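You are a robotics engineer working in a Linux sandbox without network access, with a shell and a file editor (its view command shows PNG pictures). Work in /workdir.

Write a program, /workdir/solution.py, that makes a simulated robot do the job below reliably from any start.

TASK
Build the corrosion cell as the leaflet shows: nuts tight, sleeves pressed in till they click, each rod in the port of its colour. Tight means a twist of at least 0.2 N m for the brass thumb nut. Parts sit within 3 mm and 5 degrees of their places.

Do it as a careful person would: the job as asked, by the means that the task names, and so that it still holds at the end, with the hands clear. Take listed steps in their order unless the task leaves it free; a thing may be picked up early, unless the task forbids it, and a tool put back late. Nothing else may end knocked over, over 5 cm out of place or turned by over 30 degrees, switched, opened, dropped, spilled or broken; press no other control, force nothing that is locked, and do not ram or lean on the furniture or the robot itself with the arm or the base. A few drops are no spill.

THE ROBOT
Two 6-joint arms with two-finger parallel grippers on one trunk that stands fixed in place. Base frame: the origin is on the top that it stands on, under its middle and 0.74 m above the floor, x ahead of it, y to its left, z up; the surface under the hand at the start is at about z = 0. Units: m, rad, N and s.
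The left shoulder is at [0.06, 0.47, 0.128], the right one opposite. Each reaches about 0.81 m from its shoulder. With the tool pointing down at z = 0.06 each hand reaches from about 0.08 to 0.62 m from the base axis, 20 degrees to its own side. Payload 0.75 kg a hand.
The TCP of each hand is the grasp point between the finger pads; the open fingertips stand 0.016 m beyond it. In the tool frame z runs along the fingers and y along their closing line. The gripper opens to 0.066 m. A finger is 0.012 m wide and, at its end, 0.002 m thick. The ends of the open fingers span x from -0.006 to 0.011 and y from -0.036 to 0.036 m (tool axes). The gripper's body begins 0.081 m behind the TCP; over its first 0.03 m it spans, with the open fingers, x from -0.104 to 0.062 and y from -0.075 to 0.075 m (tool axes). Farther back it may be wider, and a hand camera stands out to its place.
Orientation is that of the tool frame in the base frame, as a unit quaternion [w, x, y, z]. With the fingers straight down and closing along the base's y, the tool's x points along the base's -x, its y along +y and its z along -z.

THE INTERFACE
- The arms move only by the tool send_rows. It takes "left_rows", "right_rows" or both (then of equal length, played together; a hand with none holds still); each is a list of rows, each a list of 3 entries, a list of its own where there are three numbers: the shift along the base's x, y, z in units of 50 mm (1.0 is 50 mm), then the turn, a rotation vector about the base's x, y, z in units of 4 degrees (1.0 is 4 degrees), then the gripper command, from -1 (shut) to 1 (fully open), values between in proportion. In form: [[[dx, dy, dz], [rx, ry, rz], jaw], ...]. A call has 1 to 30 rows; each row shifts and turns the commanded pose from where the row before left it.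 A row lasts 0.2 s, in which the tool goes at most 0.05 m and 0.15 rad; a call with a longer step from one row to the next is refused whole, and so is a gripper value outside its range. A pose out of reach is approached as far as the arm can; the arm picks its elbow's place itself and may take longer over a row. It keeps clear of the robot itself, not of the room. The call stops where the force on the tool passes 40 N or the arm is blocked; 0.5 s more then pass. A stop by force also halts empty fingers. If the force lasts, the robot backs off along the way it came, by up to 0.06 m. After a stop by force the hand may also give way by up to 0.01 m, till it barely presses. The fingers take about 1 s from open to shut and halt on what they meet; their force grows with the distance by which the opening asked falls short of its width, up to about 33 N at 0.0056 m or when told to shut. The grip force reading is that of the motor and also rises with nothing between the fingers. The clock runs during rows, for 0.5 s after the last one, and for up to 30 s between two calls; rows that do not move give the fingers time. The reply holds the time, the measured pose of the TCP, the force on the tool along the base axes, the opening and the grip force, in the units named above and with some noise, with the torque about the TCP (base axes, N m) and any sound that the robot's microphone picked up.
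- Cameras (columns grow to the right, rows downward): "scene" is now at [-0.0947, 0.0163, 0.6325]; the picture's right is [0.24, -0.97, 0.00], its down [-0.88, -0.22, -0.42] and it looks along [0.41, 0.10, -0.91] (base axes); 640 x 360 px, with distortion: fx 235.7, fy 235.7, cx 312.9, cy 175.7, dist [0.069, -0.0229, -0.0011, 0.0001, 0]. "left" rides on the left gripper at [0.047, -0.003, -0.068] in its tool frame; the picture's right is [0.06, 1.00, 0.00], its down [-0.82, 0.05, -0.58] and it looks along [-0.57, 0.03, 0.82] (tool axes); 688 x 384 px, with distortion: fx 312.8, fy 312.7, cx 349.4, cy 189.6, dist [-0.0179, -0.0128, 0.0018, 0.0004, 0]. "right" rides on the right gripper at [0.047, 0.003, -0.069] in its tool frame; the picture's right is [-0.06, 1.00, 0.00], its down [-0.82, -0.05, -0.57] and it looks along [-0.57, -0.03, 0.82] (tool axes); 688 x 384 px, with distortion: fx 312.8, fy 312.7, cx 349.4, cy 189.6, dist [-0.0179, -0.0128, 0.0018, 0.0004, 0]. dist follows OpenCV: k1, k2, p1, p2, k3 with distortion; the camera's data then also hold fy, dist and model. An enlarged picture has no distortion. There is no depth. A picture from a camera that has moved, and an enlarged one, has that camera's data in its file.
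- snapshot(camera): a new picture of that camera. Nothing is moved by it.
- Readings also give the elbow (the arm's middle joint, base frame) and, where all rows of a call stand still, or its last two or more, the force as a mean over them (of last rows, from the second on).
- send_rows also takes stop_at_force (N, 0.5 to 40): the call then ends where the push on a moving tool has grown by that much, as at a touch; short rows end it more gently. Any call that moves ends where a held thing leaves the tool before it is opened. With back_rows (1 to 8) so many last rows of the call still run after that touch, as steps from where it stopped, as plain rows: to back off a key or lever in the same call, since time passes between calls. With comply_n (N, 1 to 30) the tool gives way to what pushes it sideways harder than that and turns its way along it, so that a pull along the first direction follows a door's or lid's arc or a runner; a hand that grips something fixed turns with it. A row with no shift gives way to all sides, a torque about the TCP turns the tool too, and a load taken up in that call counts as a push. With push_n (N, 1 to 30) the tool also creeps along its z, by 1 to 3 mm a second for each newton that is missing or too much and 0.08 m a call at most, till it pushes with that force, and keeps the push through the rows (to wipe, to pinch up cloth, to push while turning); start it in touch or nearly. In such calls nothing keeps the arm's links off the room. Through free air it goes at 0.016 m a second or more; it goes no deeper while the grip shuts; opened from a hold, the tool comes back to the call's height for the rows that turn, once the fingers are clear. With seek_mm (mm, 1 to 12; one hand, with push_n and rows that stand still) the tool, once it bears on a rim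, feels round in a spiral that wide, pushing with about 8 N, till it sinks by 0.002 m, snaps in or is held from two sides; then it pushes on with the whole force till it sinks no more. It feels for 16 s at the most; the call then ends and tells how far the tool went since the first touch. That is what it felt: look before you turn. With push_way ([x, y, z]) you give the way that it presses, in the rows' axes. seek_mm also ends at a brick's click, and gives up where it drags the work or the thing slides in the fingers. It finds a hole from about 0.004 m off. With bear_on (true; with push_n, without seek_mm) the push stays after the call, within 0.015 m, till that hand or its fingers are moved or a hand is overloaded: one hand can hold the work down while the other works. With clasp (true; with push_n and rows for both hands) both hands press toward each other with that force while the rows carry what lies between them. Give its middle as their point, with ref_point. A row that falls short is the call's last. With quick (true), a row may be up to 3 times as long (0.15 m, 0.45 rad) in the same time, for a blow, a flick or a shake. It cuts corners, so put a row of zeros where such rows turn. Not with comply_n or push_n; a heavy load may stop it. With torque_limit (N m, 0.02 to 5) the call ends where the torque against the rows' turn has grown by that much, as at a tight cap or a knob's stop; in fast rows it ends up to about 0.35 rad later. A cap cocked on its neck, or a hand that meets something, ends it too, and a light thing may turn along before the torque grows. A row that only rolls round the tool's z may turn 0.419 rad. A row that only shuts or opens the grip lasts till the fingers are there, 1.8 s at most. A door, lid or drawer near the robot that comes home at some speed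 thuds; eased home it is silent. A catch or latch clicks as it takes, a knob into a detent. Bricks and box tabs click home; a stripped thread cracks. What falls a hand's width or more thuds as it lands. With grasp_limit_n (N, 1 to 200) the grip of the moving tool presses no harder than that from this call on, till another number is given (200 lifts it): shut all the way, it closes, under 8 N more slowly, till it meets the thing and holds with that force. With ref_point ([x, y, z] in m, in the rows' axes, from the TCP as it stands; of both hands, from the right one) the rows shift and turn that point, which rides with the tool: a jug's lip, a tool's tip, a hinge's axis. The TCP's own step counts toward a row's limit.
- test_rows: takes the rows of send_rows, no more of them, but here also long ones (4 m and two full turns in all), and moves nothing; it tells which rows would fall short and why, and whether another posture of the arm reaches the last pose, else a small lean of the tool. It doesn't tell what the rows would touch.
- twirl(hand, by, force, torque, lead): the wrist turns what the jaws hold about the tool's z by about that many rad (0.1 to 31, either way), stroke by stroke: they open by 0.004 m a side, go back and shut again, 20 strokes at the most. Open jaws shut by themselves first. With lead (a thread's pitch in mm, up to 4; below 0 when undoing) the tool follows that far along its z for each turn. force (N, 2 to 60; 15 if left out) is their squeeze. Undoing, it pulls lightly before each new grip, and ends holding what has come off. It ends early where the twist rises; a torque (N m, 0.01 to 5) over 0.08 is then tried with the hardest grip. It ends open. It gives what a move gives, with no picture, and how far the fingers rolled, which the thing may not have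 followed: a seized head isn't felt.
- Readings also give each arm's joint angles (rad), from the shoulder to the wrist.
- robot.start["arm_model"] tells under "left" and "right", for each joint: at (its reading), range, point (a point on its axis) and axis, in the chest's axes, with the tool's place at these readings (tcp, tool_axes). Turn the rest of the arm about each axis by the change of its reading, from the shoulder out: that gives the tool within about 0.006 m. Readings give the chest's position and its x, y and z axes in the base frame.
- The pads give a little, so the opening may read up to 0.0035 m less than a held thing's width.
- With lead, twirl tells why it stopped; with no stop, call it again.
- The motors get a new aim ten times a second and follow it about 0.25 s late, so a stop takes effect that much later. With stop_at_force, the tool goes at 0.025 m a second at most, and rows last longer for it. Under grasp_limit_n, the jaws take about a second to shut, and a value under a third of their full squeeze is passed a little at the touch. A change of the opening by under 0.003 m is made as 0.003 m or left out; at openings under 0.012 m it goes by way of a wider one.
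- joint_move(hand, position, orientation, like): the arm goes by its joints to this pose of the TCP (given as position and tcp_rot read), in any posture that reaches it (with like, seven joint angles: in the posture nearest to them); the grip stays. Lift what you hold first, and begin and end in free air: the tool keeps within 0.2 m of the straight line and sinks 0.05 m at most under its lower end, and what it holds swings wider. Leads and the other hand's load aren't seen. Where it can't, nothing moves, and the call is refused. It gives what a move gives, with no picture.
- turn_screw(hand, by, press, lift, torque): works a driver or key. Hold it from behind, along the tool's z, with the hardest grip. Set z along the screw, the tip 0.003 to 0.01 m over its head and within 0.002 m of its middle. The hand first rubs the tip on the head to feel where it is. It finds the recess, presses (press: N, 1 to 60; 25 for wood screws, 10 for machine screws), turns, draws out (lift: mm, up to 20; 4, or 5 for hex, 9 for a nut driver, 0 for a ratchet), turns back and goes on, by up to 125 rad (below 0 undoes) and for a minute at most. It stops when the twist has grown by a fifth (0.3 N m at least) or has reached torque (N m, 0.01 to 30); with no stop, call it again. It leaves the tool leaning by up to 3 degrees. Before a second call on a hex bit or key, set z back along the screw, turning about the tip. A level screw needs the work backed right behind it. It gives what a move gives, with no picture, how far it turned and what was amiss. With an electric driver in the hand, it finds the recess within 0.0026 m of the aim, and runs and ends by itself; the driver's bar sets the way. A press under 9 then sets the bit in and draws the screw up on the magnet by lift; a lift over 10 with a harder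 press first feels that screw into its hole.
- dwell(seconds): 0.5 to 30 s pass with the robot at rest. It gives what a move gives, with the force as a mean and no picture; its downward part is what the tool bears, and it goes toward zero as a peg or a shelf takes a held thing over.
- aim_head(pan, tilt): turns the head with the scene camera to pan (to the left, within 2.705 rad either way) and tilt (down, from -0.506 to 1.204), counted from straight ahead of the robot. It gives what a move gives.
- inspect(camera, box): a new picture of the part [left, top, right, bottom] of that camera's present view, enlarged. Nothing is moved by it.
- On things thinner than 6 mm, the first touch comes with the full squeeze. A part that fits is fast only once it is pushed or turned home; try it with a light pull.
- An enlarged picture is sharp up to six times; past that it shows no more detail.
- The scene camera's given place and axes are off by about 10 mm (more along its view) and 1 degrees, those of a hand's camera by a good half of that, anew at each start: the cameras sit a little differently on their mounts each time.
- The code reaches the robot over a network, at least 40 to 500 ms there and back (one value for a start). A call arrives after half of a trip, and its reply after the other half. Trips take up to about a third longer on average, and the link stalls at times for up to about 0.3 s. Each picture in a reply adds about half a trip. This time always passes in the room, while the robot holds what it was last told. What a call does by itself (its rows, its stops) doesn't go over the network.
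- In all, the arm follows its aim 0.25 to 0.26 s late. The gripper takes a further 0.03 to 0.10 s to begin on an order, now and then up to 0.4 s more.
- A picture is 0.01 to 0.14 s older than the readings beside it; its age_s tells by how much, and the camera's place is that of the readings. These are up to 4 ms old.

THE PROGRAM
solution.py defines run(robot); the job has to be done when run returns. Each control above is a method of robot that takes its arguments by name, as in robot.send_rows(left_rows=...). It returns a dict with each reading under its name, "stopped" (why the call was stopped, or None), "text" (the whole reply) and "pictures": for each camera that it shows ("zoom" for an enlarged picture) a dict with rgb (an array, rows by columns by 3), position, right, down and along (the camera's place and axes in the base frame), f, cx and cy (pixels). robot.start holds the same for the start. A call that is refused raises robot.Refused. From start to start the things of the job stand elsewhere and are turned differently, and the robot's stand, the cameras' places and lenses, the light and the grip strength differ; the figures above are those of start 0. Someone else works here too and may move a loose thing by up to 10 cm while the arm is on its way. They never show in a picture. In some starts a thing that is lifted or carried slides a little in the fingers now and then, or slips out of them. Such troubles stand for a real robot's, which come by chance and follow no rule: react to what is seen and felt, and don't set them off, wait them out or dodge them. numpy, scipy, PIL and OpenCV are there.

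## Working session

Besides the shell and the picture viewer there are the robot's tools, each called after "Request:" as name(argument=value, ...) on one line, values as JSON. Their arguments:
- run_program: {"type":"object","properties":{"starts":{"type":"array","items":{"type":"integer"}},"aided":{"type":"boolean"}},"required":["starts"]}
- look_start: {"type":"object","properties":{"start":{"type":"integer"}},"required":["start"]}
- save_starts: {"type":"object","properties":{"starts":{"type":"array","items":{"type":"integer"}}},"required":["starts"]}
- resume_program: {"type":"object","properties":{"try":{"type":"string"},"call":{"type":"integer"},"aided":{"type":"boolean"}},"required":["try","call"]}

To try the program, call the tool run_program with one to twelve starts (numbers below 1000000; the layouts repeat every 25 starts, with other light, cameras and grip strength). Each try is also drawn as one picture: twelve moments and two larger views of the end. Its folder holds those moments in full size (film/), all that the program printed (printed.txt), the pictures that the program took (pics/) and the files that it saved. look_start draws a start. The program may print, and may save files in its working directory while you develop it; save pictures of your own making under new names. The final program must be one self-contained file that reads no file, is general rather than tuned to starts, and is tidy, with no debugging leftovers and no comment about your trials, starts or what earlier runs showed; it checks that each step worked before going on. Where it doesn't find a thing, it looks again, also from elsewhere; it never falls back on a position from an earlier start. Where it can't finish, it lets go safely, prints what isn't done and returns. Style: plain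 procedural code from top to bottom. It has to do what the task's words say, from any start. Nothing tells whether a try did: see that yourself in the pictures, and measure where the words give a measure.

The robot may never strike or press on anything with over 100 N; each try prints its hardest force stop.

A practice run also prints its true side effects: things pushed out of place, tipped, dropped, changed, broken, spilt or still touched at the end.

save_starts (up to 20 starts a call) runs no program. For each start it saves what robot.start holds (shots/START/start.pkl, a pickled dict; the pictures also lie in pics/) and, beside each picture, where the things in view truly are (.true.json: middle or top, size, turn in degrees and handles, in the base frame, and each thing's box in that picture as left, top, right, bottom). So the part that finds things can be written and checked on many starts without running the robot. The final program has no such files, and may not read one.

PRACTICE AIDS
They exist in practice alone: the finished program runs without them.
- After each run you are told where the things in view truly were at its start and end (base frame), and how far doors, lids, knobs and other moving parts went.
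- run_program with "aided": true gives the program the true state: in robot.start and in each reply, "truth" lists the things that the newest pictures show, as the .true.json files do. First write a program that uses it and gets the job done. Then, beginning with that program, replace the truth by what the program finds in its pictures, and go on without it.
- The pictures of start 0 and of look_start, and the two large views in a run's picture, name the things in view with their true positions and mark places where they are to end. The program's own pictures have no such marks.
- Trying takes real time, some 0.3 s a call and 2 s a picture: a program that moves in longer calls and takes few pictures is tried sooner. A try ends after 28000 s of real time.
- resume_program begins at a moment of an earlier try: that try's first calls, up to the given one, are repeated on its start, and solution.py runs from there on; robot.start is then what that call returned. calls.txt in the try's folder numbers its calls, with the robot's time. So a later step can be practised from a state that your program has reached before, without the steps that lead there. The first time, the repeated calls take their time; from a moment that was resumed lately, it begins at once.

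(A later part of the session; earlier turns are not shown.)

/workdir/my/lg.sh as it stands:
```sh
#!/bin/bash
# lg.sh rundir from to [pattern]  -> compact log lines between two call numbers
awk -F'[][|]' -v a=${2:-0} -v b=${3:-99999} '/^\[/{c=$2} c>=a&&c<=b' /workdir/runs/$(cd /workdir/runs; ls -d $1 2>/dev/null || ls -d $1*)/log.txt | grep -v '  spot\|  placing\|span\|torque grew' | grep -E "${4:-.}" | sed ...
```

View /workdir/my/a.png

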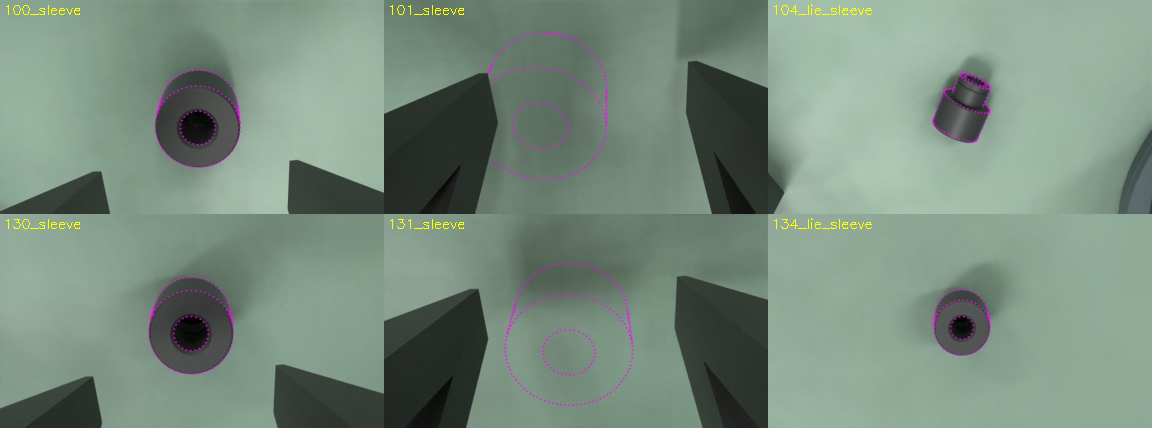

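Request:
run_program(starts=[239,251,244,250,252,253,254,255,256,257,258,264], aided=false)

```text
start 239: the program ran to its end; ended at 1511 s after 868 calls; force stops 0; side effects: none; picture: runs/059_start239/film.png
truly, at the start (base frame, m): cell stand middle [0.386, -0.057, 0.06], turned -3.0 degrees; glass jar middle [0.304, 0.111, 0.041], turned -88.0 degrees; orange rim gasket middle [0.203, -0.014, 0.006], turned 89.0 degrees; white cell lid middle [0.199, 0.282, 0.014], turned -65.0 degrees; green specimen rod middle [0.428, -0.34, 0.077], turned -91.0 degrees; purple gas tube middle [0.427, -0.432, 0.068], turned -91.0 degrees; red graphite rod middle [0.429, -0.202, 0.068], turned -91.0 degrees; red graphite rod middle [0.427, -0.386, 0.068], turned -91.0 degrees; blue reference electrode middle [0.428, -0.294, 0.068], turned -91.0 degrees; yellow temperature probe middle [0.429, -0.248, 0.068], turned -91.0 degrees; brass thumb nut middle [0.545, -0.396, 0.008], turned -123.0 degrees; brass thumb nut middle [0.321, -0.262, 0.008], turned 116.0 degrees; brass thumb nut middle [0.33, -0.469, 0.008], turned 35.0 degrees; black port sleeve middle [0.137, -0.37, 0.012], turned -110.0 degrees; black port sleeve middle [0.55, -0.311, 0.012], turned 63.0 degrees; black port sleeve middle [0.432, -0.517, 0.012], turned 101.0 degrees
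truly, at the end (base frame, m): cell stand middle [0.386, -0.058, 0.06], turned -4.0 degrees; glass jar middle [0.386, -0.058, 0.05], turned -165.0 degrees; orange rim gasket middle [0.387, -0.058, 0.088], turned 76.0 degrees; white cell lid middle [0.386, -0.057, 0.108], turned -4.0 degrees; green specimen rod middle [0.386, -0.057, 0.101], turned -120.0 degrees; purple gas tube middle [0.388, -0.024, 0.092], turned -16.0 degrees; red graphite rod middle [0.355, -0.045, 0.092], turned -180.0 degrees; red graphite rod middle [0.418, -0.049, 0.092], turned 6.0 degrees; blue reference electrode middle [0.365, -0.082, 0.092], turned -60.0 degrees; yellow temperature probe middle [0.404, -0.085, 0.092], turned -80.0 degrees; brass thumb nut middle [0.437, -0.098, 0.111], turned -47.0 degrees; brass thumb nut middle [0.39, 0.007, 0.111], turned 127.0 degrees; brass thumb nut middle [0.331, -0.091, 0.111], turned 95.0 degrees; black port sleeve middle [0.365, -0.083, 0.107], turned 20.0 degrees; black port sleeve middle [0.386, -0.057, 0.125], turned 111.0 degrees; black port sleeve middle [0.418, -0.049, 0.107], turned -178.0 degrees
Trouble: the hand has drifted off a nut's axis
Trouble: the sleeve is not where it was
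The cell is built.
calls 868 clock 1511 real 2116

start 251: the program ran to its end; ended at 1573 s after 880 calls; force stops 0; side effects: none; picture: runs/059_start251/film.png
truly, at the start (base frame, m): cell stand middle [0.174, -0.001, 0.06], turned -103.0 degrees; glass jar middle [0.088, 0.167, 0.041], turned -83.0 degrees; orange rim gasket middle [0.25, 0.19, 0.006], turned -68.0 degrees; white cell lid middle [0.233, 0.389, 0.014], turned 152.0 degrees; green specimen rod middle [0.293, -0.315, 0.077], turned -86.0 degrees; purple gas tube middle [0.299, -0.407, 0.068], turned -86.0 degrees; red graphite rod middle [0.284, -0.177, 0.068], turned -86.0 degrees; red graphite rod middle [0.296, -0.361, 0.068], turned -86.0 degrees; blue reference electrode middle [0.29, -0.269, 0.068], turned -86.0 degrees; yellow temperature probe middle [0.287, -0.223, 0.068], turned -86.0 degrees; brass thumb nut middle [0.062, -0.158, 0.008], turned -109.0 degrees; brass thumb nut middle [0.224, -0.471, 0.008], turned -143.0 degrees; brass thumb nut middle [0.128, -0.179, 0.008], turned 120.0 degrees; black port sleeve middle [0.109, -0.322, 0.012], turned 56.0 degrees; black port sleeve middle [0.316, -0.041, 0.012], turned -126.0 degrees; black port sleeve middle [0.152, -0.13, 0.012], turned -1.0 degrees
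truly, at the end (base frame, m): cell stand middle [0.175, -0.002, 0.06], turned -103.0 degrees; glass jar middle [0.175, -0.002, 0.05], turned -49.0 degrees; orange rim gasket middle [0.176, -0.002, 0.088], turned -106.0 degrees; white cell lid middle [0.175, -0.002, 0.108], turned -103.0 degrees; green specimen rod middle [0.175, -0.002, 0.101], turned -90.0 degrees; purple gas tube middle [0.207, -0.009, 0.092], turned 50.0 degrees; red graphite rod middle [0.192, 0.027, 0.092], turned -119.0 degrees; red graphite rod middle [0.178, -0.034, 0.092], turned 60.0 degrees; blue reference electrode middle [0.154, 0.023, 0.092], turned -135.0 degrees; yellow temperature probe middle [0.145, -0.014, 0.092], turned -154.0 degrees; brass thumb nut middle [0.238, -0.017, 0.111], turned 136.0 degrees; brass thumb nut middle [0.126, -0.045, 0.111], turned -44.0 degrees; brass thumb nut middle [0.15, 0.058, 0.111], turned -6.0 degrees; black port sleeve middle [0.175, -0.002, 0.125], turned 52.0 degrees; black port sleeve middle [0.192, 0.026, 0.107], turned 0.0 degrees; black port sleeve middle [0.144, -0.014, 0.107], turned -14.0 degrees
The cell is built.
calls 880 clock 1573 real 2294

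start 244: the program ran to its end; ended at 1917 s after 1011 calls; force stops 0; side effects: none; picture: runs/059_start244/film.png
truly, at the start (base frame, m): cell stand middle [0.298, 0.0, 0.06], turned -91.0 degrees; glass jar middle [0.11, 0.171, 0.041], turned -2.0 degrees; orange rim gasket middle [0.37, 0.168, 0.006], turned -95.0 degrees; white cell lid middle [0.255, 0.347, 0.014], turned -168.0 degrees; green specimen rod middle [0.365, -0.283, 0.077], turned -91.0 degrees; purple gas tube middle [0.364, -0.375, 0.068], turned -91.0 degrees; red graphite rod middle [0.367, -0.145, 0.068], turned -91.0 degrees; red graphite rod middle [0.365, -0.329, 0.068], turned -91.0 degrees; blue reference electrode middle [0.366, -0.237, 0.068], turned -91.0 degrees; yellow temperature probe middle [0.367, -0.191, 0.068], turned -91.0 degrees; brass thumb nut middle [0.177, -0.122, 0.008], turned -66.0 degrees; brass thumb nut middle [0.183, -0.344, 0.008], turned 8.0 degrees; brass thumb nut middle [0.182, -0.071, 0.008], turned 17.0 degrees; black port sleeve middle [0.221, 0.111, 0.012], turned 126.0 degrees; black port sleeve middle [0.439, -0.347, 0.012], turned 154.0 degrees; black port sleeve middle [0.132, -0.061, 0.012], turned -13.0 degrees
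truly, at the end (base frame, m): cell stand middle [0.298, 0.0, 0.06], turned -91.0 degrees; glass jar middle [0.297, -0.001, 0.05], turned 68.0 degrees; white cell lid middle [0.297, 0.0, 0.108], turned -91.0 degrees; green specimen rod middle [0.297, 0.0, 0.101], turned -112.0 degrees; purple gas tube middle [0.331, 0.0, 0.092], turned -105.0 degrees; red graphite rod middle [0.309, 0.032, 0.092], turned -124.0 degrees; red graphite rod middle [0.307, -0.031, 0.092], turned -114.0 degrees; blue reference electrode middle [0.271, 0.02, 0.092], turned -126.0 degrees; yellow temperature probe middle [0.27, -0.019, 0.092], turned -152.0 degrees; brass thumb nut middle [0.363, -0.002, 0.111], turned 145.0 degrees; brass thumb nut middle [0.259, -0.053, 0.111], turned 93.0 degrees; brass thumb nut middle [0.262, 0.054, 0.111], turned 144.0 degrees; black port sleeve middle [0.271, 0.02, 0.107], turned 5.0 degrees; black port sleeve middle [0.33, -0.001, 0.107], turned -48.0 degrees; black port sleeve middle [0.308, 0.031, 0.107], turned -20.0 degrees; black port sleeve middle [0.307, -0.032, 0.107], turned 81.0 degrees
Trouble: the jar does not enter its seat
Trouble: the nut is not where it was
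Trouble: the right arm was stopped on its way: stopped in row 6 (right hand): the held thing left the tool; the commanded pose is now the measured one
Trouble: the right arm was stopped on its way: stopped in row 5 (right hand): the held thing left the tool; the commanded pose is now the measured one
The cell is built.
calls 1011 clock 1917 real 2567

start 250: the program ran to its end; ended at 1831 s after 905 calls; force stops 0; side effects: none; picture: runs/059_start250/film.png
truly, at the start (base frame, m): cell stand middle [0.163, -0.066, 0.06], turned -65.0 degrees; glass jar middle [0.121, 0.155, 0.041], turned -83.0 degrees; orange rim gasket middle [0.361, 0.117, 0.006], turned -66.0 degrees; white cell lid middle [0.322, 0.402, 0.014], turned -25.0 degrees; green specimen rod middle [0.38, -0.273, 0.077], turned -90.0 degrees; purple gas tube middle [0.38, -0.365, 0.068], turned -90.0 degrees; red graphite rod middle [0.38, -0.135, 0.068], turned -90.0 degrees; red graphite rod middle [0.38, -0.319, 0.068], turned -90.0 degrees; blue reference electrode middle [0.38, -0.227, 0.068], turned -90.0 degrees; yellow temperature probe middle [0.38, -0.181, 0.068], turned -90.0 degrees; brass thumb nut middle [0.26, -0.205, 0.008], turned -141.0 degrees; brass thumb nut middle [0.178, -0.325, 0.008], turned -135.0 degrees; brass thumb nut middle [0.279, -0.296, 0.008], turned -71.0 degrees; black port sleeve middle [0.235, -0.438, 0.012], turned -91.0 degrees; black port sleeve middle [0.202, -0.208, 0.012], turned -50.0 degrees; black port sleeve middle [0.059, -0.3, 0.012], turned 76.0 degrees
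truly, at the end (base frame, m): cell stand middle [0.163, -0.068, 0.06], turned -66.0 degrees; glass jar middle [0.163, -0.068, 0.05], turned -26.0 degrees; white cell lid middle [0.163, -0.067, 0.108], turned -67.0 degrees; green specimen rod middle [0.163, -0.067, 0.101], turned -93.0 degrees; purple gas tube middle [0.193, -0.055, 0.092], turned 94.0 degrees; red graphite rod middle [0.16, -0.034, 0.092], turned 119.0 degrees; red graphite rod middle [0.185, -0.093, 0.092], turned -71.0 degrees; blue reference electrode middle [0.131, -0.06, 0.092], turned -141.0 degrees; yellow temperature probe middle [0.146, -0.096, 0.092], turned -121.0 degrees; brass thumb nut middle [0.15, -0.132, 0.111], turned 150.0 degrees; brass thumb nut middle [0.108, -0.034, 0.111], turned 54.0 degrees; brass thumb nut middle [0.223, -0.042, 0.111], turned -157.0 degrees; black port sleeve middle [0.193, -0.054, 0.107], turned -47.0 degrees; black port sleeve middle [0.185, -0.092, 0.107], turned -20.0 degrees; black port sleeve middle [0.131, -0.06, 0.107], turned 130.0 degrees; black port sleeve middle [0.16, -0.035, 0.107], turned -5.0 degrees
Trouble: the right arm was stopped on its way: stopped in row 7 (right hand): the held thing left the tool; the commanded pose is now the measured one
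Trouble: the hand has drifted off a nut's axis
The cell is built.
calls 905 clock 1831 real 2489

start 252: the program ran to its end; ended at 1475 s after 885 calls; force stops 0; side effects: none; picture: runs/059_start252/film.png
truly, at the start (base frame, m): cell stand middle [0.326, -0.06, 0.06], turned -88.0 degrees; glass jar middle [0.158, -0.043, 0.041], turned -8.0 degrees; orange rim gasket middle [0.406, 0.137, 0.006], turned -106.0 degrees; white cell lid middle [0.314, 0.32, 0.014], turned -18.0 degrees; green specimen rod middle [0.409, -0.319, 0.077], turned -94.0 degrees; purple gas tube middle [0.403, -0.41, 0.068], turned -94.0 degrees; red graphite rod middle [0.419, -0.181, 0.068], turned -94.0 degrees; red graphite rod middle [0.406, -0.364, 0.068], turned -94.0 degrees; blue reference electrode middle [0.412, -0.273, 0.068], turned -94.0 degrees; yellow temperature probe middle [0.415, -0.227, 0.068], turned -94.0 degrees; brass thumb nut middle [0.188, -0.137, 0.008], turned 78.0 degrees; brass thumb nut middle [0.139, -0.234, 0.008], turned -49.0 degrees; brass thumb nut middle [0.28, -0.341, 0.008], turned -164.0 degrees; black port sleeve middle [0.448, -0.062, 0.012], turned -96.0 degrees; black port sleeve middle [0.273, -0.182, 0.012], turned 177.0 degrees; black port sleeve middle [0.487, -0.466, 0.012], turned -170.0 degrees
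truly, at the end (base frame, m): cell stand middle [0.326, -0.061, 0.06], turned -89.0 degrees; glass jar middle [0.325, -0.061, 0.05], turned -53.0 degrees; white cell lid middle [0.326, -0.061, 0.108], turned -89.0 degrees; green specimen rod middle [0.326, -0.061, 0.101], turned -109.0 degrees; purple gas tube middle [0.359, -0.061, 0.092], turned -93.0 degrees; red graphite rod middle [0.336, -0.029, 0.092], turned -103.0 degrees; red graphite rod middle [0.337, -0.092, 0.092], turned 77.0 degrees; blue reference electrode middle [0.299, -0.042, 0.092], turned -153.0 degrees; yellow temperature probe middle [0.3, -0.081, 0.092], turned -133.0 degrees; brass thumb nut middle [0.288, -0.009, 0.111], turned -56.0 degrees; brass thumb nut middle [0.29, -0.115, 0.111], turned -116.0 degrees; brass thumb nut middle [0.391, -0.06, 0.111], turned 135.0 degrees; black port sleeve middle [0.326, -0.061, 0.125], turned 180.0 degrees; black port sleeve middle [0.3, -0.081, 0.107], turned -152.0 degrees; black port sleeve middle [0.336, -0.029, 0.107], turned -110.0 degrees; black port sleeve middle [0.359, -0.06, 0.107], turned -159.0 degrees
The cell is built.
calls 885 clock 1475 real 2121

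start 253: the program ran to its end; ended at 1667 s after 860 calls; force stops 0; side effects: none; picture: runs/059_start253/film.png
truly, at the start (base frame, m): cell stand middle [0.201, 0.011, 0.06], turned 84.0 degrees; glass jar middle [0.195, 0.169, 0.041], turned -81.0 degrees; orange rim gasket middle [0.365, 0.076, 0.006], turned 80.0 degrees; white cell lid middle [0.446, 0.364, 0.014], turned 111.0 degrees; green specimen rod middle [0.357, -0.321, 0.077], turned -92.0 degrees; purple gas tube middle [0.354, -0.413, 0.068], turned -92.0 degrees; red graphite rod middle [0.36, -0.183, 0.068], turned -92.0 degrees; red graphite rod middle [0.355, -0.367, 0.068], turned -92.0 degrees; blue reference electrode middle [0.358, -0.275, 0.068], turned -92.0 degrees; yellow temperature probe middle [0.359, -0.229, 0.068], turned -92.0 degrees; brass thumb nut middle [0.054, -0.152, 0.008], turned -156.0 degrees; brass thumb nut middle [0.241, -0.142, 0.008], turned -91.0 degrees; brass thumb nut middle [0.424, -0.313, 0.008], turned -32.0 degrees; black port sleeve middle [0.366, -0.116, 0.012], turned -125.0 degrees; black port sleeve middle [0.119, -0.283, 0.012], turned 152.0 degrees; black port sleeve middle [0.184, -0.309, 0.012], turned 141.0 degrees
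truly, at the end (base frame, m): cell stand middle [0.201, 0.011, 0.06], turned 83.0 degrees; glass jar middle [0.201, 0.01, 0.05], turned -172.0 degrees; orange rim gasket middle [0.201, 0.009, 0.088], turned 108.0 degrees; white cell lid middle [0.201, 0.01, 0.108], turned 83.0 degrees; green specimen rod middle [0.201, 0.01, 0.101], turned -87.0 degrees; purple gas tube middle [0.168, 0.014, 0.092], turned -92.0 degrees; red graphite rod middle [0.187, -0.02, 0.092], turned -97.0 degrees; red graphite rod middle [0.194, 0.043, 0.092], turned -77.0 degrees; blue reference electrode middle [0.225, -0.012, 0.092], turned 8.0 degrees; yellow temperature probe middle [0.229, 0.026, 0.092], turned -143.0 degrees; brass thumb nut middle [0.137, 0.018, 0.111], turned 120.0 degrees; brass thumb nut middle [0.232, -0.047, 0.112], turned -55.0 degrees; brass thumb nut middle [0.244, 0.059, 0.111], turned 166.0 degrees; black port sleeve middle [0.225, -0.012, 0.107], turned -65.0 degrees; black port sleeve middle [0.187, -0.02, 0.107], turned 156.0 degrees; black port sleeve middle [0.23, 0.026, 0.107], turned 156.0 degrees
The cell is built.
calls 860 clock 1666 real 2293

start 254: the program ran to its end; ended at 1454 s after 880 calls; force stops 0; side effects: none; picture: runs/059_start254/film.png
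truly, at the start (base frame, m): cell stand middle [0.242, -0.028, 0.06], turned -92.0 degrees; glass jar middle [0.167, 0.173, 0.041], turned -104.0 degrees; orange rim gasket middle [0.354, 0.145, 0.006], turned -102.0 degrees; white cell lid middle [0.286, 0.358, 0.014], turned 43.0 degrees; green specimen rod middle [0.388, -0.201, 0.077], turned -89.0 degrees; purple gas tube middle [0.389, -0.293, 0.068], turned -89.0 degrees; red graphite rod middle [0.385, -0.063, 0.068], turned -89.0 degrees; red graphite rod middle [0.388, -0.247, 0.068], turned -89.0 degrees; blue reference electrode middle [0.387, -0.155, 0.068], turned -89.0 degrees; yellow temperature probe middle [0.386, -0.109, 0.068], turned -89.0 degrees; brass thumb nut middle [0.309, -0.187, 0.008], turned -150.0 degrees; brass thumb nut middle [0.378, -0.375, 0.008], turned 164.0 degrees; brass thumb nut middle [0.168, -0.333, 0.008], turned 53.0 degrees; black port sleeve middle [0.126, -0.077, 0.012], turned 99.0 degrees; black port sleeve middle [0.393, -0.506, 0.012], turned -110.0 degrees; black port sleeve middle [0.547, -0.245, 0.012], turned 79.0 degrees
truly, at the end (base frame, m): cell stand middle [0.242, -0.031, 0.06], turned -93.0 degrees; glass jar middle [0.242, -0.03, 0.05], turned -78.0 degrees; orange rim gasket middle [0.242, -0.03, 0.088], turned -125.0 degrees; white cell lid middle [0.242, -0.031, 0.108], turned -93.0 degrees; green specimen rod middle [0.242, -0.031, 0.101], turned -107.0 degrees; purple gas tube middle [0.275, -0.032, 0.092], turned 22.0 degrees; red graphite rod middle [0.251, -0.062, 0.092], turned -97.0 degrees; red graphite rod middle [0.254, 0.0, 0.092], turned -111.0 degrees; blue reference electrode middle [0.217, -0.01, 0.092], turned -132.0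 degrees; yellow temperature probe middle [0.215, -0.048, 0.092], turned -147.0 degrees; brass thumb nut middle [0.207, 0.024, 0.111], turned 70.0 degrees; brass thumb nut middle [0.202, -0.082, 0.111], turned -177.0 degrees; brass thumb nut middle [0.307, -0.034, 0.111], turned 12.0 degrees; black port sleeve middle [0.251, -0.063, 0.107], turned 121.0 degrees; black port sleeve middle [0.217, -0.01, 0.107], turned 7.0 degrees; black port sleeve middle [0.242, -0.031, 0.125], turned 117.0 degrees
Trouble: the left arm was stopped on its way: stopped in row 5 (left hand): the held thing left the tool; the commanded pose is now the measured one
The cell is built.
calls 880 clock 1454 real 2134

start 255: the program ran to its end; ended at 1676 s after 914 calls; force stops 0; side effects: none; picture: runs/059_start255/film.png
truly, at the start (base frame, m): cell stand middle [0.157, 0.018, 0.06], turned -106.0 degrees; glass jar middle [0.395, 0.381, 0.041], turned -134.0 degrees; orange rim gasket middle [0.349, 0.078, 0.006], turned 78.0 degrees; white cell lid middle [0.208, 0.265, 0.014], turned -79.0 degrees; green specimen rod middle [0.391, -0.258, 0.077], turned -91.0 degrees; purple gas tube middle [0.39, -0.35, 0.068], turned -91.0 degrees; red graphite rod middle [0.393, -0.12, 0.068], turned -91.0 degrees; red graphite rod middle [0.39, -0.304, 0.068], turned -91.0 degrees; blue reference electrode middle [0.392, -0.212, 0.068], turned -91.0 degrees; yellow temperature probe middle [0.392, -0.166, 0.068], turned -91.0 degrees; brass thumb nut middle [0.455, -0.451, 0.008], turned -9.0 degrees; brass thumb nut middle [0.128, -0.119, 0.008], turned 106.0 degrees; brass thumb nut middle [0.352, -0.421, 0.008], turned 6.0 degrees; black port sleeve middle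 [0.318, -0.029, 0.012], turned -155.0 degrees; black port sleeve middle [0.303, -0.374, 0.012], turned -134.0 degrees; black port sleeve middle [0.282, -0.094, 0.012], turned -172.0 degrees
truly, at the end (base frame, m): cell stand middle [0.156, 0.019, 0.06], turned -106.0 degrees; glass jar middle [0.156, 0.019, 0.05], turned -175.0 degrees; white cell lid middle [0.156, 0.019, 0.108], turned -106.0 degrees; green specimen rod middle [0.156, 0.02, 0.101], turned -92.0 degrees; purple gas tube middle [0.188, 0.01, 0.092], turned 28.0 degrees; red graphite rod middle [0.175, 0.047, 0.092], turned -127.0 degrees; red graphite rod middle [0.158, -0.013, 0.092], turned -102.0 degrees; blue reference electrode middle [0.136, 0.046, 0.092], turned -15.0 degrees; yellow temperature probe middle [0.125, 0.009, 0.092], turned -167.0 degrees; brass thumb nut middle [0.106, -0.022, 0.111], turned 55.0 degrees; brass thumb nut middle [0.136, 0.08, 0.111], turned 88.0 degrees; brass thumb nut middle [0.219, 0.001, 0.111], turned 87.0 degrees; black port sleeve middle [0.157, -0.014, 0.107], turned -107.0 degrees; black port sleeve middle [0.188, 0.01, 0.107], turned 35.0 degrees; black port sleeve middle [0.125, 0.008, 0.107], turned 142.0 degrees; black port sleeve middle [0.136, 0.045, 0.107], turned 23.0 degrees
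Trouble: the sleeve is not where it was
The cell is built.
calls 914 clock 1676 real 2310

start 256: the program ran to its end; ended at 1473 s after 852 calls; force stops 0; side effects: none; picture: runs/059_start256/film.png
truly, at the start (base frame, m): cell stand middle [0.307, -0.006, 0.06], turned -97.0 degrees; glass jar middle [0.142, 0.143, 0.041], turned -95.0 degrees; orange rim gasket middle [0.362, 0.163, 0.006], turned -81.0 degrees; white cell lid middle [0.271, 0.365, 0.014], turned -132.0 degrees; green specimen rod middle [0.38, -0.273, 0.077], turned -90.0 degrees; purple gas tube middle [0.38, -0.365, 0.068], turned -90.0 degrees; red graphite rod middle [0.38, -0.135, 0.068], turned -90.0 degrees; red graphite rod middle [0.38, -0.319, 0.068], turned -90.0 degrees; blue reference electrode middle [0.38, -0.227, 0.068], turned -90.0 degrees; yellow temperature probe middle [0.38, -0.181, 0.068], turned -90.0 degrees; brass thumb nut middle [0.362, -0.488, 0.008], turned -20.0 degrees; brass thumb nut middle [0.314, -0.423, 0.008], turned -35.0 degrees; brass thumb nut middle [0.266, -0.151, 0.008], turned 106.0 degrees; black port sleeve middle [0.217, -0.134, 0.012], turned -89.0 degrees; black port sleeve middle [0.18, -0.093, 0.012], turned 58.0 degrees; black port sleeve middle [0.143, -0.173, 0.012], turned 13.0 degrees
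truly, at the end (base frame, m): cell stand middle [0.308, -0.006, 0.06], turned -98.0 degrees; glass jar middle [0.308, -0.007, 0.05], turned -53.0 degrees; white cell lid middle [0.308, -0.006, 0.108], turned -98.0 degrees; green specimen rod middle [0.308, -0.006, 0.101], turned -107.0 degrees; purple gas tube middle [0.341, -0.011, 0.092], turned -107.0 degrees; red graphite rod middle [0.322, 0.024, 0.092], turned -117.0 degrees; red graphite rod middle [0.313, -0.039, 0.092], turned -102.0 degrees; blue reference electrode middle [0.284, 0.017, 0.092], turned -8.0 degrees; yellow temperature probe middle [0.279, -0.022, 0.092], turned -153.0 degrees; brass thumb nut middle [0.263, -0.054, 0.111], turned -16.0 degrees; brass thumb nut middle [0.278, 0.052, 0.111], turned -14.0 degrees; brass thumb nut middle [0.372, -0.015, 0.111], turned 105.0 degrees; black port sleeve middle [0.284, 0.017, 0.107], turned -86.0 degrees; black port sleeve middle [0.322, 0.023, 0.107], turned 150.0 degrees; black port sleeve middle [0.308, -0.006, 0.125], turned -125.0 degrees; black port sleeve middle [0.313, -0.039, 0.107], turned 132.0 degrees
The cell is built.
calls 852 clock 1473 real 2062

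start 257: the program ran to its end; ended at 1758 s after 985 calls; force stops 0; side effects: none; picture: runs/059_start257/film.png
truly, at the start (base frame, m): cell stand middle [0.33, 0.0, 0.06], turned -90.0 degrees; glass jar middle [0.205, 0.16, 0.041], turned -85.0 degrees; orange rim gasket middle [0.424, 0.176, 0.006], turned -84.0 degrees; white cell lid middle [0.336, 0.39, 0.014], turned 139.0 degrees; green specimen rod middle [0.45, -0.31, 0.077], turned -90.0 degrees; purple gas tube middle [0.451, -0.402, 0.068], turned -90.0 degrees; red graphite rod middle [0.449, -0.172, 0.068], turned -90.0 degrees; red graphite rod middle [0.451, -0.356, 0.068], turned -90.0 degrees; blue reference electrode middle [0.45, -0.264, 0.068], turned -90.0 degrees; yellow temperature probe middle [0.45, -0.218, 0.068], turned -90.0 degrees; brass thumb nut middle [0.563, -0.232, 0.008], turned 84.0 degrees; brass thumb nut middle [0.514, -0.326, 0.008], turned -59.0 degrees; brass thumb nut middle [0.247, -0.443, 0.008], turned 116.0 degrees; black port sleeve middle [0.32, -0.131, 0.012], turned -115.0 degrees; black port sleeve middle [0.257, -0.222, 0.012], turned -22.0 degrees; black port sleeve middle [0.389, -0.269, 0.012], turned -109.0 degrees
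truly, at the end (base frame, m): cell stand middle [0.33, 0.0, 0.06], turned -91.0 degrees; glass jar middle [0.33, 0.001, 0.05], turned -45.0 degrees; orange rim gasket middle [0.329, 0.001, 0.088], turned -120.0 degrees; white cell lid middle [0.33, 0.001, 0.108], turned -91.0 degrees; green specimen rod middle [0.33, 0.001, 0.101], turned -110.0 degrees; purple gas tube middle [0.363, 0.0, 0.092], turned -90.0 degrees; red graphite rod middle [0.341, 0.032, 0.092], turned -110.0 degrees; red graphite rod middle [0.34, -0.031, 0.092], turned -90.0 degrees; blue reference electrode middle [0.304, 0.021, 0.092], turned -115.0 degrees; yellow temperature probe middle [0.303, -0.018, 0.092], turned -155.0 degrees; brass thumb nut middle [0.292, -0.053, 0.111], turned 47.0 degrees; brass thumb nut middle [0.293, 0.054, 0.111], turned 163.0 degrees; brass thumb nut middle [0.395, -0.001, 0.111], turned -48.0 degrees; black port sleeve middle [0.34, -0.031, 0.107], turned -106.0 degrees; black port sleeve middle [0.304, 0.02, 0.107], turned -133.0 degrees; black port sleeve middle [0.363, 0.0, 0.107], turned -76.0 degrees
Trouble: the hand has drifted off a nut's axis
Trouble: the hand has drifted off a nut's axis
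The cell is built.
calls 985 clock 1758 real 2372

start 258: the program ran to its end; ended at 1132 s after 587 calls; force stops 0; side effects: none; picture: runs/059_start258/film.png
truly, at the start (base frame, m): cell stand middle [0.279, 0.002, 0.06], turned -5.0 degrees; glass jar middle [0.284, 0.18, 0.041], turned -65.0 degrees; orange rim gasket middle [0.432, 0.207, 0.006], turned -86.0 degrees; white cell lid middle [0.326, 0.382, 0.014], turned 174.0 degrees; green specimen rod middle [0.394, -0.308, 0.077], turned -93.0 degrees; purple gas tube middle [0.388, -0.4, 0.068], turned -93.0 degrees; red graphite rod middle [0.401, -0.171, 0.068], turned -93.0 degrees; red graphite rod middle [0.391, -0.354, 0.068], turned -93.0 degrees; blue reference electrode middle [0.396, -0.262, 0.068], turned -93.0 degrees; yellow temperature probe middle [0.399, -0.216, 0.068], turned -93.0 degrees; brass thumb nut middle [0.358, -0.504, 0.008], turned -88.0 degrees; brass thumb nut middle [0.281, -0.306, 0.008], turned 49.0 degrees; brass thumb nut middle [0.293, -0.167, 0.008], turned -159.0 degrees; black port sleeve middle [0.251, -0.375, 0.012], turned -37.0 degrees; black port sleeve middle [0.467, -0.324, 0.012], turned 2.0 degrees; black port sleeve middle [0.405, 0.023, 0.012], turned 118.0 degrees
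truly, at the end (base frame, m): cell stand middle [0.279, 0.002, 0.06], turned -5.0 degrees; glass jar middle [0.279, 0.001, 0.05], turned -123.0 degrees; orange rim gasket middle [0.28, 0.002, 0.089], turned -149.0 degrees; white cell lid middle [0.275, 0.003, 0.128], turned -3.0 degrees; green specimen rod middle [0.394, -0.308, 0.077], turned -93.0 degrees; purple gas tube middle [0.388, -0.4, 0.068], turned -93.0 degrees; red graphite rod middle [0.401, -0.171, 0.068], turned -93.0 degrees; red graphite rod middle [0.391, -0.354, 0.068], turned -93.0 degrees; blue reference electrode middle [0.396, -0.262, 0.068], turned -93.0 degrees; yellow temperature probe middle [0.399, -0.216, 0.068], turned -93.0 degrees; brass thumb nut middle [0.358, -0.504, 0.008], turned -88.0 degrees; brass thumb nut middle [0.281, -0.306, 0.008], turned 49.0 degrees; brass thumb nut middle [0.293, -0.167, 0.008], turned -159.0 degrees; black port sleeve middle [0.251, -0.375, 0.012], turned -37.0 degrees; black port sleeve middle [0.467, -0.324, 0.012], turned 2.0 degrees; black port sleeve middle [0.458, -0.015, 0.012], turned 32.0 degrees
Trouble: the left arm was stopped on its way: stopped in row 29 (left hand): the held thing left the tool; the commanded pose is now the measured one
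Trouble: not to be found: lid
Trouble: not to be found: lid
Trouble: not to be found: lid
Trouble: not to be found: lid
Trouble: not to be found: lid
Trouble: not to be found: lid
Trouble: not to be found: lid
Trouble: not to be found: lid
Trouble: not to be found: lid
Stopped: a step failed 10 times
Not done: lid not in place, nut not in place, nut not in place, nut not in place, sleeve not in place, sleeve not in place, sleeve not in place, sleeve not in place, sleeve not in place, sleeve not in place, green rod not in place, red rod not in place, red rod not in place, yellow rod not in place, blue rod not in place, purple rod not in place
calls 587 clock 1132 real 1228

start 264: the program ran to its end; ended at 1594 s after 889 calls; force stops 0; side effects: none; picture: runs/059_start264/film.png
truly, at the start (base frame, m): cell stand middle [0.386, -0.057, 0.06], turned -3.0 degrees; glass jar middle [0.304, 0.111, 0.041], turned -88.0 degrees; orange rim gasket middle [0.203, -0.014, 0.006], turned 89.0 degrees; white cell lid middle [0.199, 0.282, 0.014], turned -65.0 degrees; green specimen rod middle [0.428, -0.34, 0.077], turned -91.0 degrees; purple gas tube middle [0.427, -0.432, 0.068], turned -91.0 degrees; red graphite rod middle [0.429, -0.202, 0.068], turned -91.0 degrees; red graphite rod middle [0.427, -0.386, 0.068], turned -91.0 degrees; blue reference electrode middle [0.428, -0.294, 0.068], turned -91.0 degrees; yellow temperature probe middle [0.429, -0.248, 0.068], turned -91.0 degrees; brass thumb nut middle [0.545, -0.396, 0.008], turned -123.0 degrees; brass thumb nut middle [0.321, -0.262, 0.008], turned 116.0 degrees; brass thumb nut middle [0.33, -0.469, 0.008], turned 35.0 degrees; black port sleeve middle [0.137, -0.37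, 0.012], turned -110.0 degrees; black port sleeve middle [0.55, -0.311, 0.012], turned 63.0 degrees; black port sleeve middle [0.432, -0.517, 0.012], turned 101.0 degrees
truly, at the end (base frame, m): cell stand middle [0.386, -0.057, 0.06], turned -3.0 degrees; glass jar middle [0.387, -0.056, 0.05], turned -141.0 degrees; orange rim gasket middle [0.386, -0.057, 0.088], turned 26.0 degrees; white cell lid middle [0.386, -0.056, 0.108], turned -3.0 degrees; green specimen rod middle [0.386, -0.057, 0.101], turned -118.0 degrees; purple gas tube middle [0.388, -0.023, 0.092], turned -21.0 degrees; red graphite rod middle [0.418, -0.048, 0.092], turned 6.0 degrees; red graphite rod middle [0.355, -0.045, 0.092], turned -7.0 degrees; blue reference electrode middle [0.366, -0.082, 0.092], turned -59.0 degrees; yellow temperature probe middle [0.404, -0.084, 0.092], turned -78.0 degrees; brass thumb nut middle [0.438, -0.096, 0.111], turned -105.0 degrees; brass thumb nut middle [0.389, 0.008, 0.111], turned -173.0 degrees; brass thumb nut middle [0.332, -0.091, 0.111], turned 61.0 degrees; black port sleeve middle [0.388, -0.023, 0.107], turned 125.0 degrees; black port sleeve middle [0.386, -0.056, 0.125], turned 159.0 degrees; black port sleeve middle [0.365, -0.082, 0.107], turned -166.0 degrees
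Trouble: the jar is not where it was
The cell is built.
calls 889 clock 1594 real 2193
```

```bash
cd /workdir; cp -r src my/backup/src_059; W=170 my/lg.sh 059_start258 125 175 'PLAN|measure|load|TROUBLE|STEP|search|closed|>' | head -32; a=runs/059_start258; ls $a/dbg | grep jpg | sed -n 30,44p | tr '\n' ' '; ls $a/states | sort -n | tr '\n' ' '
```

```text
127 load gasket #31 0.95 [-0.06 -0.05 -0.09 -0.01 0. 0.04] (282.8 9.0 103.1 | -0.6 1.0 -63.4) 
139 measure stand #32 (280.4 8.4 0.8 | 0.1 0 86.5) 0.68 
140 measure gasket #33 (281.4 7.8 83.2 | 0 0 -63.5) 0.96 
140 STEP install_next ['lid'] 
140 PLAN lid left [50. 0.] 0.8568107179363955 0
142 measure stand #34 (280.0 7.8 0.2 | 0.1 -0.1 86.5) 0.66 
144 measure lid #35 (318.4 388.8 0.7 | -0.2 0.1 -94.1) 1.00 
146 closed in (0.4 0.1 -1.1 | -0.1 -0.2 0.1)
147 measure lid #36 (318.0 389.1 1.2 | -0.3 0.3 -94.1) 0.89 
148 closed 0.0281 32.3
150 load lid #37 0.89 [ 0.14 0.11 -0.13 0.57 -0. 0.1 ] (317.8 388.9 41.1 | -0.1 0.3 -94.2) 
151 > send_rows F [-4.1, 10.1, -3.5] w 0 | stopped in row 29 (left hand): the held thing left the tool; the commanded pose is now the measured one
151 TROUBLE the left arm was stopped on its way: stopped in row 29 (left hand): the held thing left the tool; the commanded pose is now the measured one File "solution.py
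153 STEP install_next ['lid'] 
167 searching ['lid'] []
169 search view [ 494.04 -219.18 0. ] #39
171 search view [ 487.76 -399.07 0. ] #40
174 search view [390.05 7.81 0. ] #41
030_stand.jpg 031_load_gasket.jpg 032_stand.jpg 033_gasket.jpg 034_stand.jpg 035_lid.jpg 036_lid.jpg 037_load_lid.jpg 038_scene.jpg 039_search.jpg 040_search.jpg 041_search.jpg 042_search.jpg 043_search.jpg 044_search.jpg 0.pkl 9.pkl 75.pkl 111.pkl 140.pkl 153.pkl 204.pkl 252.pkl 300.pkl 348.pkl 396.pkl 444.pkl 492.pkl 540.pkl 586.pkl 
```

```bash
cd /workdir; ls; wc -l src/*; ls runs/059_start258; ls runs/059_start258/dbg | head -80
```

```text
__pycache__
build.sh
my
pics
runs
shots
solution.py
src
start0
   168 src/a_geometry.py
   237 src/b_parts.py
   266 src/c_vision.py
   304 src/d_motion.py
   158 src/e_look.py
   299 src/f_find.py
   413 src/g_handle.py
   209 src/h_survey.py
   346 src/i_steps.py
   107 src/z_main.py
  2507 total
calls.txt
dbg
film
film.png
log.txt
pics
printed.txt
solution.py
states
001_scene.jpg
001_scene.pkl
002_cal_stand.jpg
002_cal_stand.pkl
003_cal_stand.jpg
003_cal_stand.pkl
004_cal_stand.jpg
004_cal_stand.pkl
005_cal_stand.jpg
005_cal_stand.pkl
006_cal_stand.jpg
006_cal_stand.pkl
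007_cal_lid.jpg
007_cal_lid.pkl
008_cal_lid.jpg
008_cal_lid.pkl
009_cal_lid.jpg
009_cal_lid.pkl
010_cal_lid.jpg
010_cal_lid.pkl
011_cal_lid.jpg
011_cal_lid.pkl
012_cal_stand.jpg
012_cal_stand.pkl
013_cal_stand.jpg
013_cal_stand.pkl
014_scene.jpg
014_scene.pkl
015_jar.jpg
015_jar.pkl
016_jar.jpg
016_jar.pkl
017_load_jar.jpg
017_load_jar.pkl
018_load_jar.jpg
018_load_jar.pkl
019_stand.jpg
019_stand.pkl
020_load_jar.jpg
020_load_jar.pkl
021_load_jar.jpg
021_load_jar.pkl
022_load_jar.jpg
022_load_jar.pkl
023_load_jar.jpg
023_load_jar.pkl
024_stand.jpg
024_stand.pkl
025_jar.jpg
025_jar.pkl
026_gasket.jpg
026_gasket.pkl
027_gasket.jpg
027_gasket.pkl
028_load_gasket.jpg
028_load_gasket.pkl
029_load_gasket.jpg
029_load_gasket.pkl
030_stand.jpg
030_stand.pkl
031_load_gasket.jpg
031_load_gasket.pkl
032_stand.jpg
032_stand.pkl
033_gasket.jpg
033_gasket.pkl
034_stand.jpg
034_stand.pkl
035_lid.jpg
035_lid.pkl
036_lid.jpg
036_lid.pkl
037_load_lid.jpg
037_load_lid.pkl
038_scene.jpg
038_scene.pkl
039_search.jpg
039_search.pkl
040_search.jpg
040_search.pkl
```

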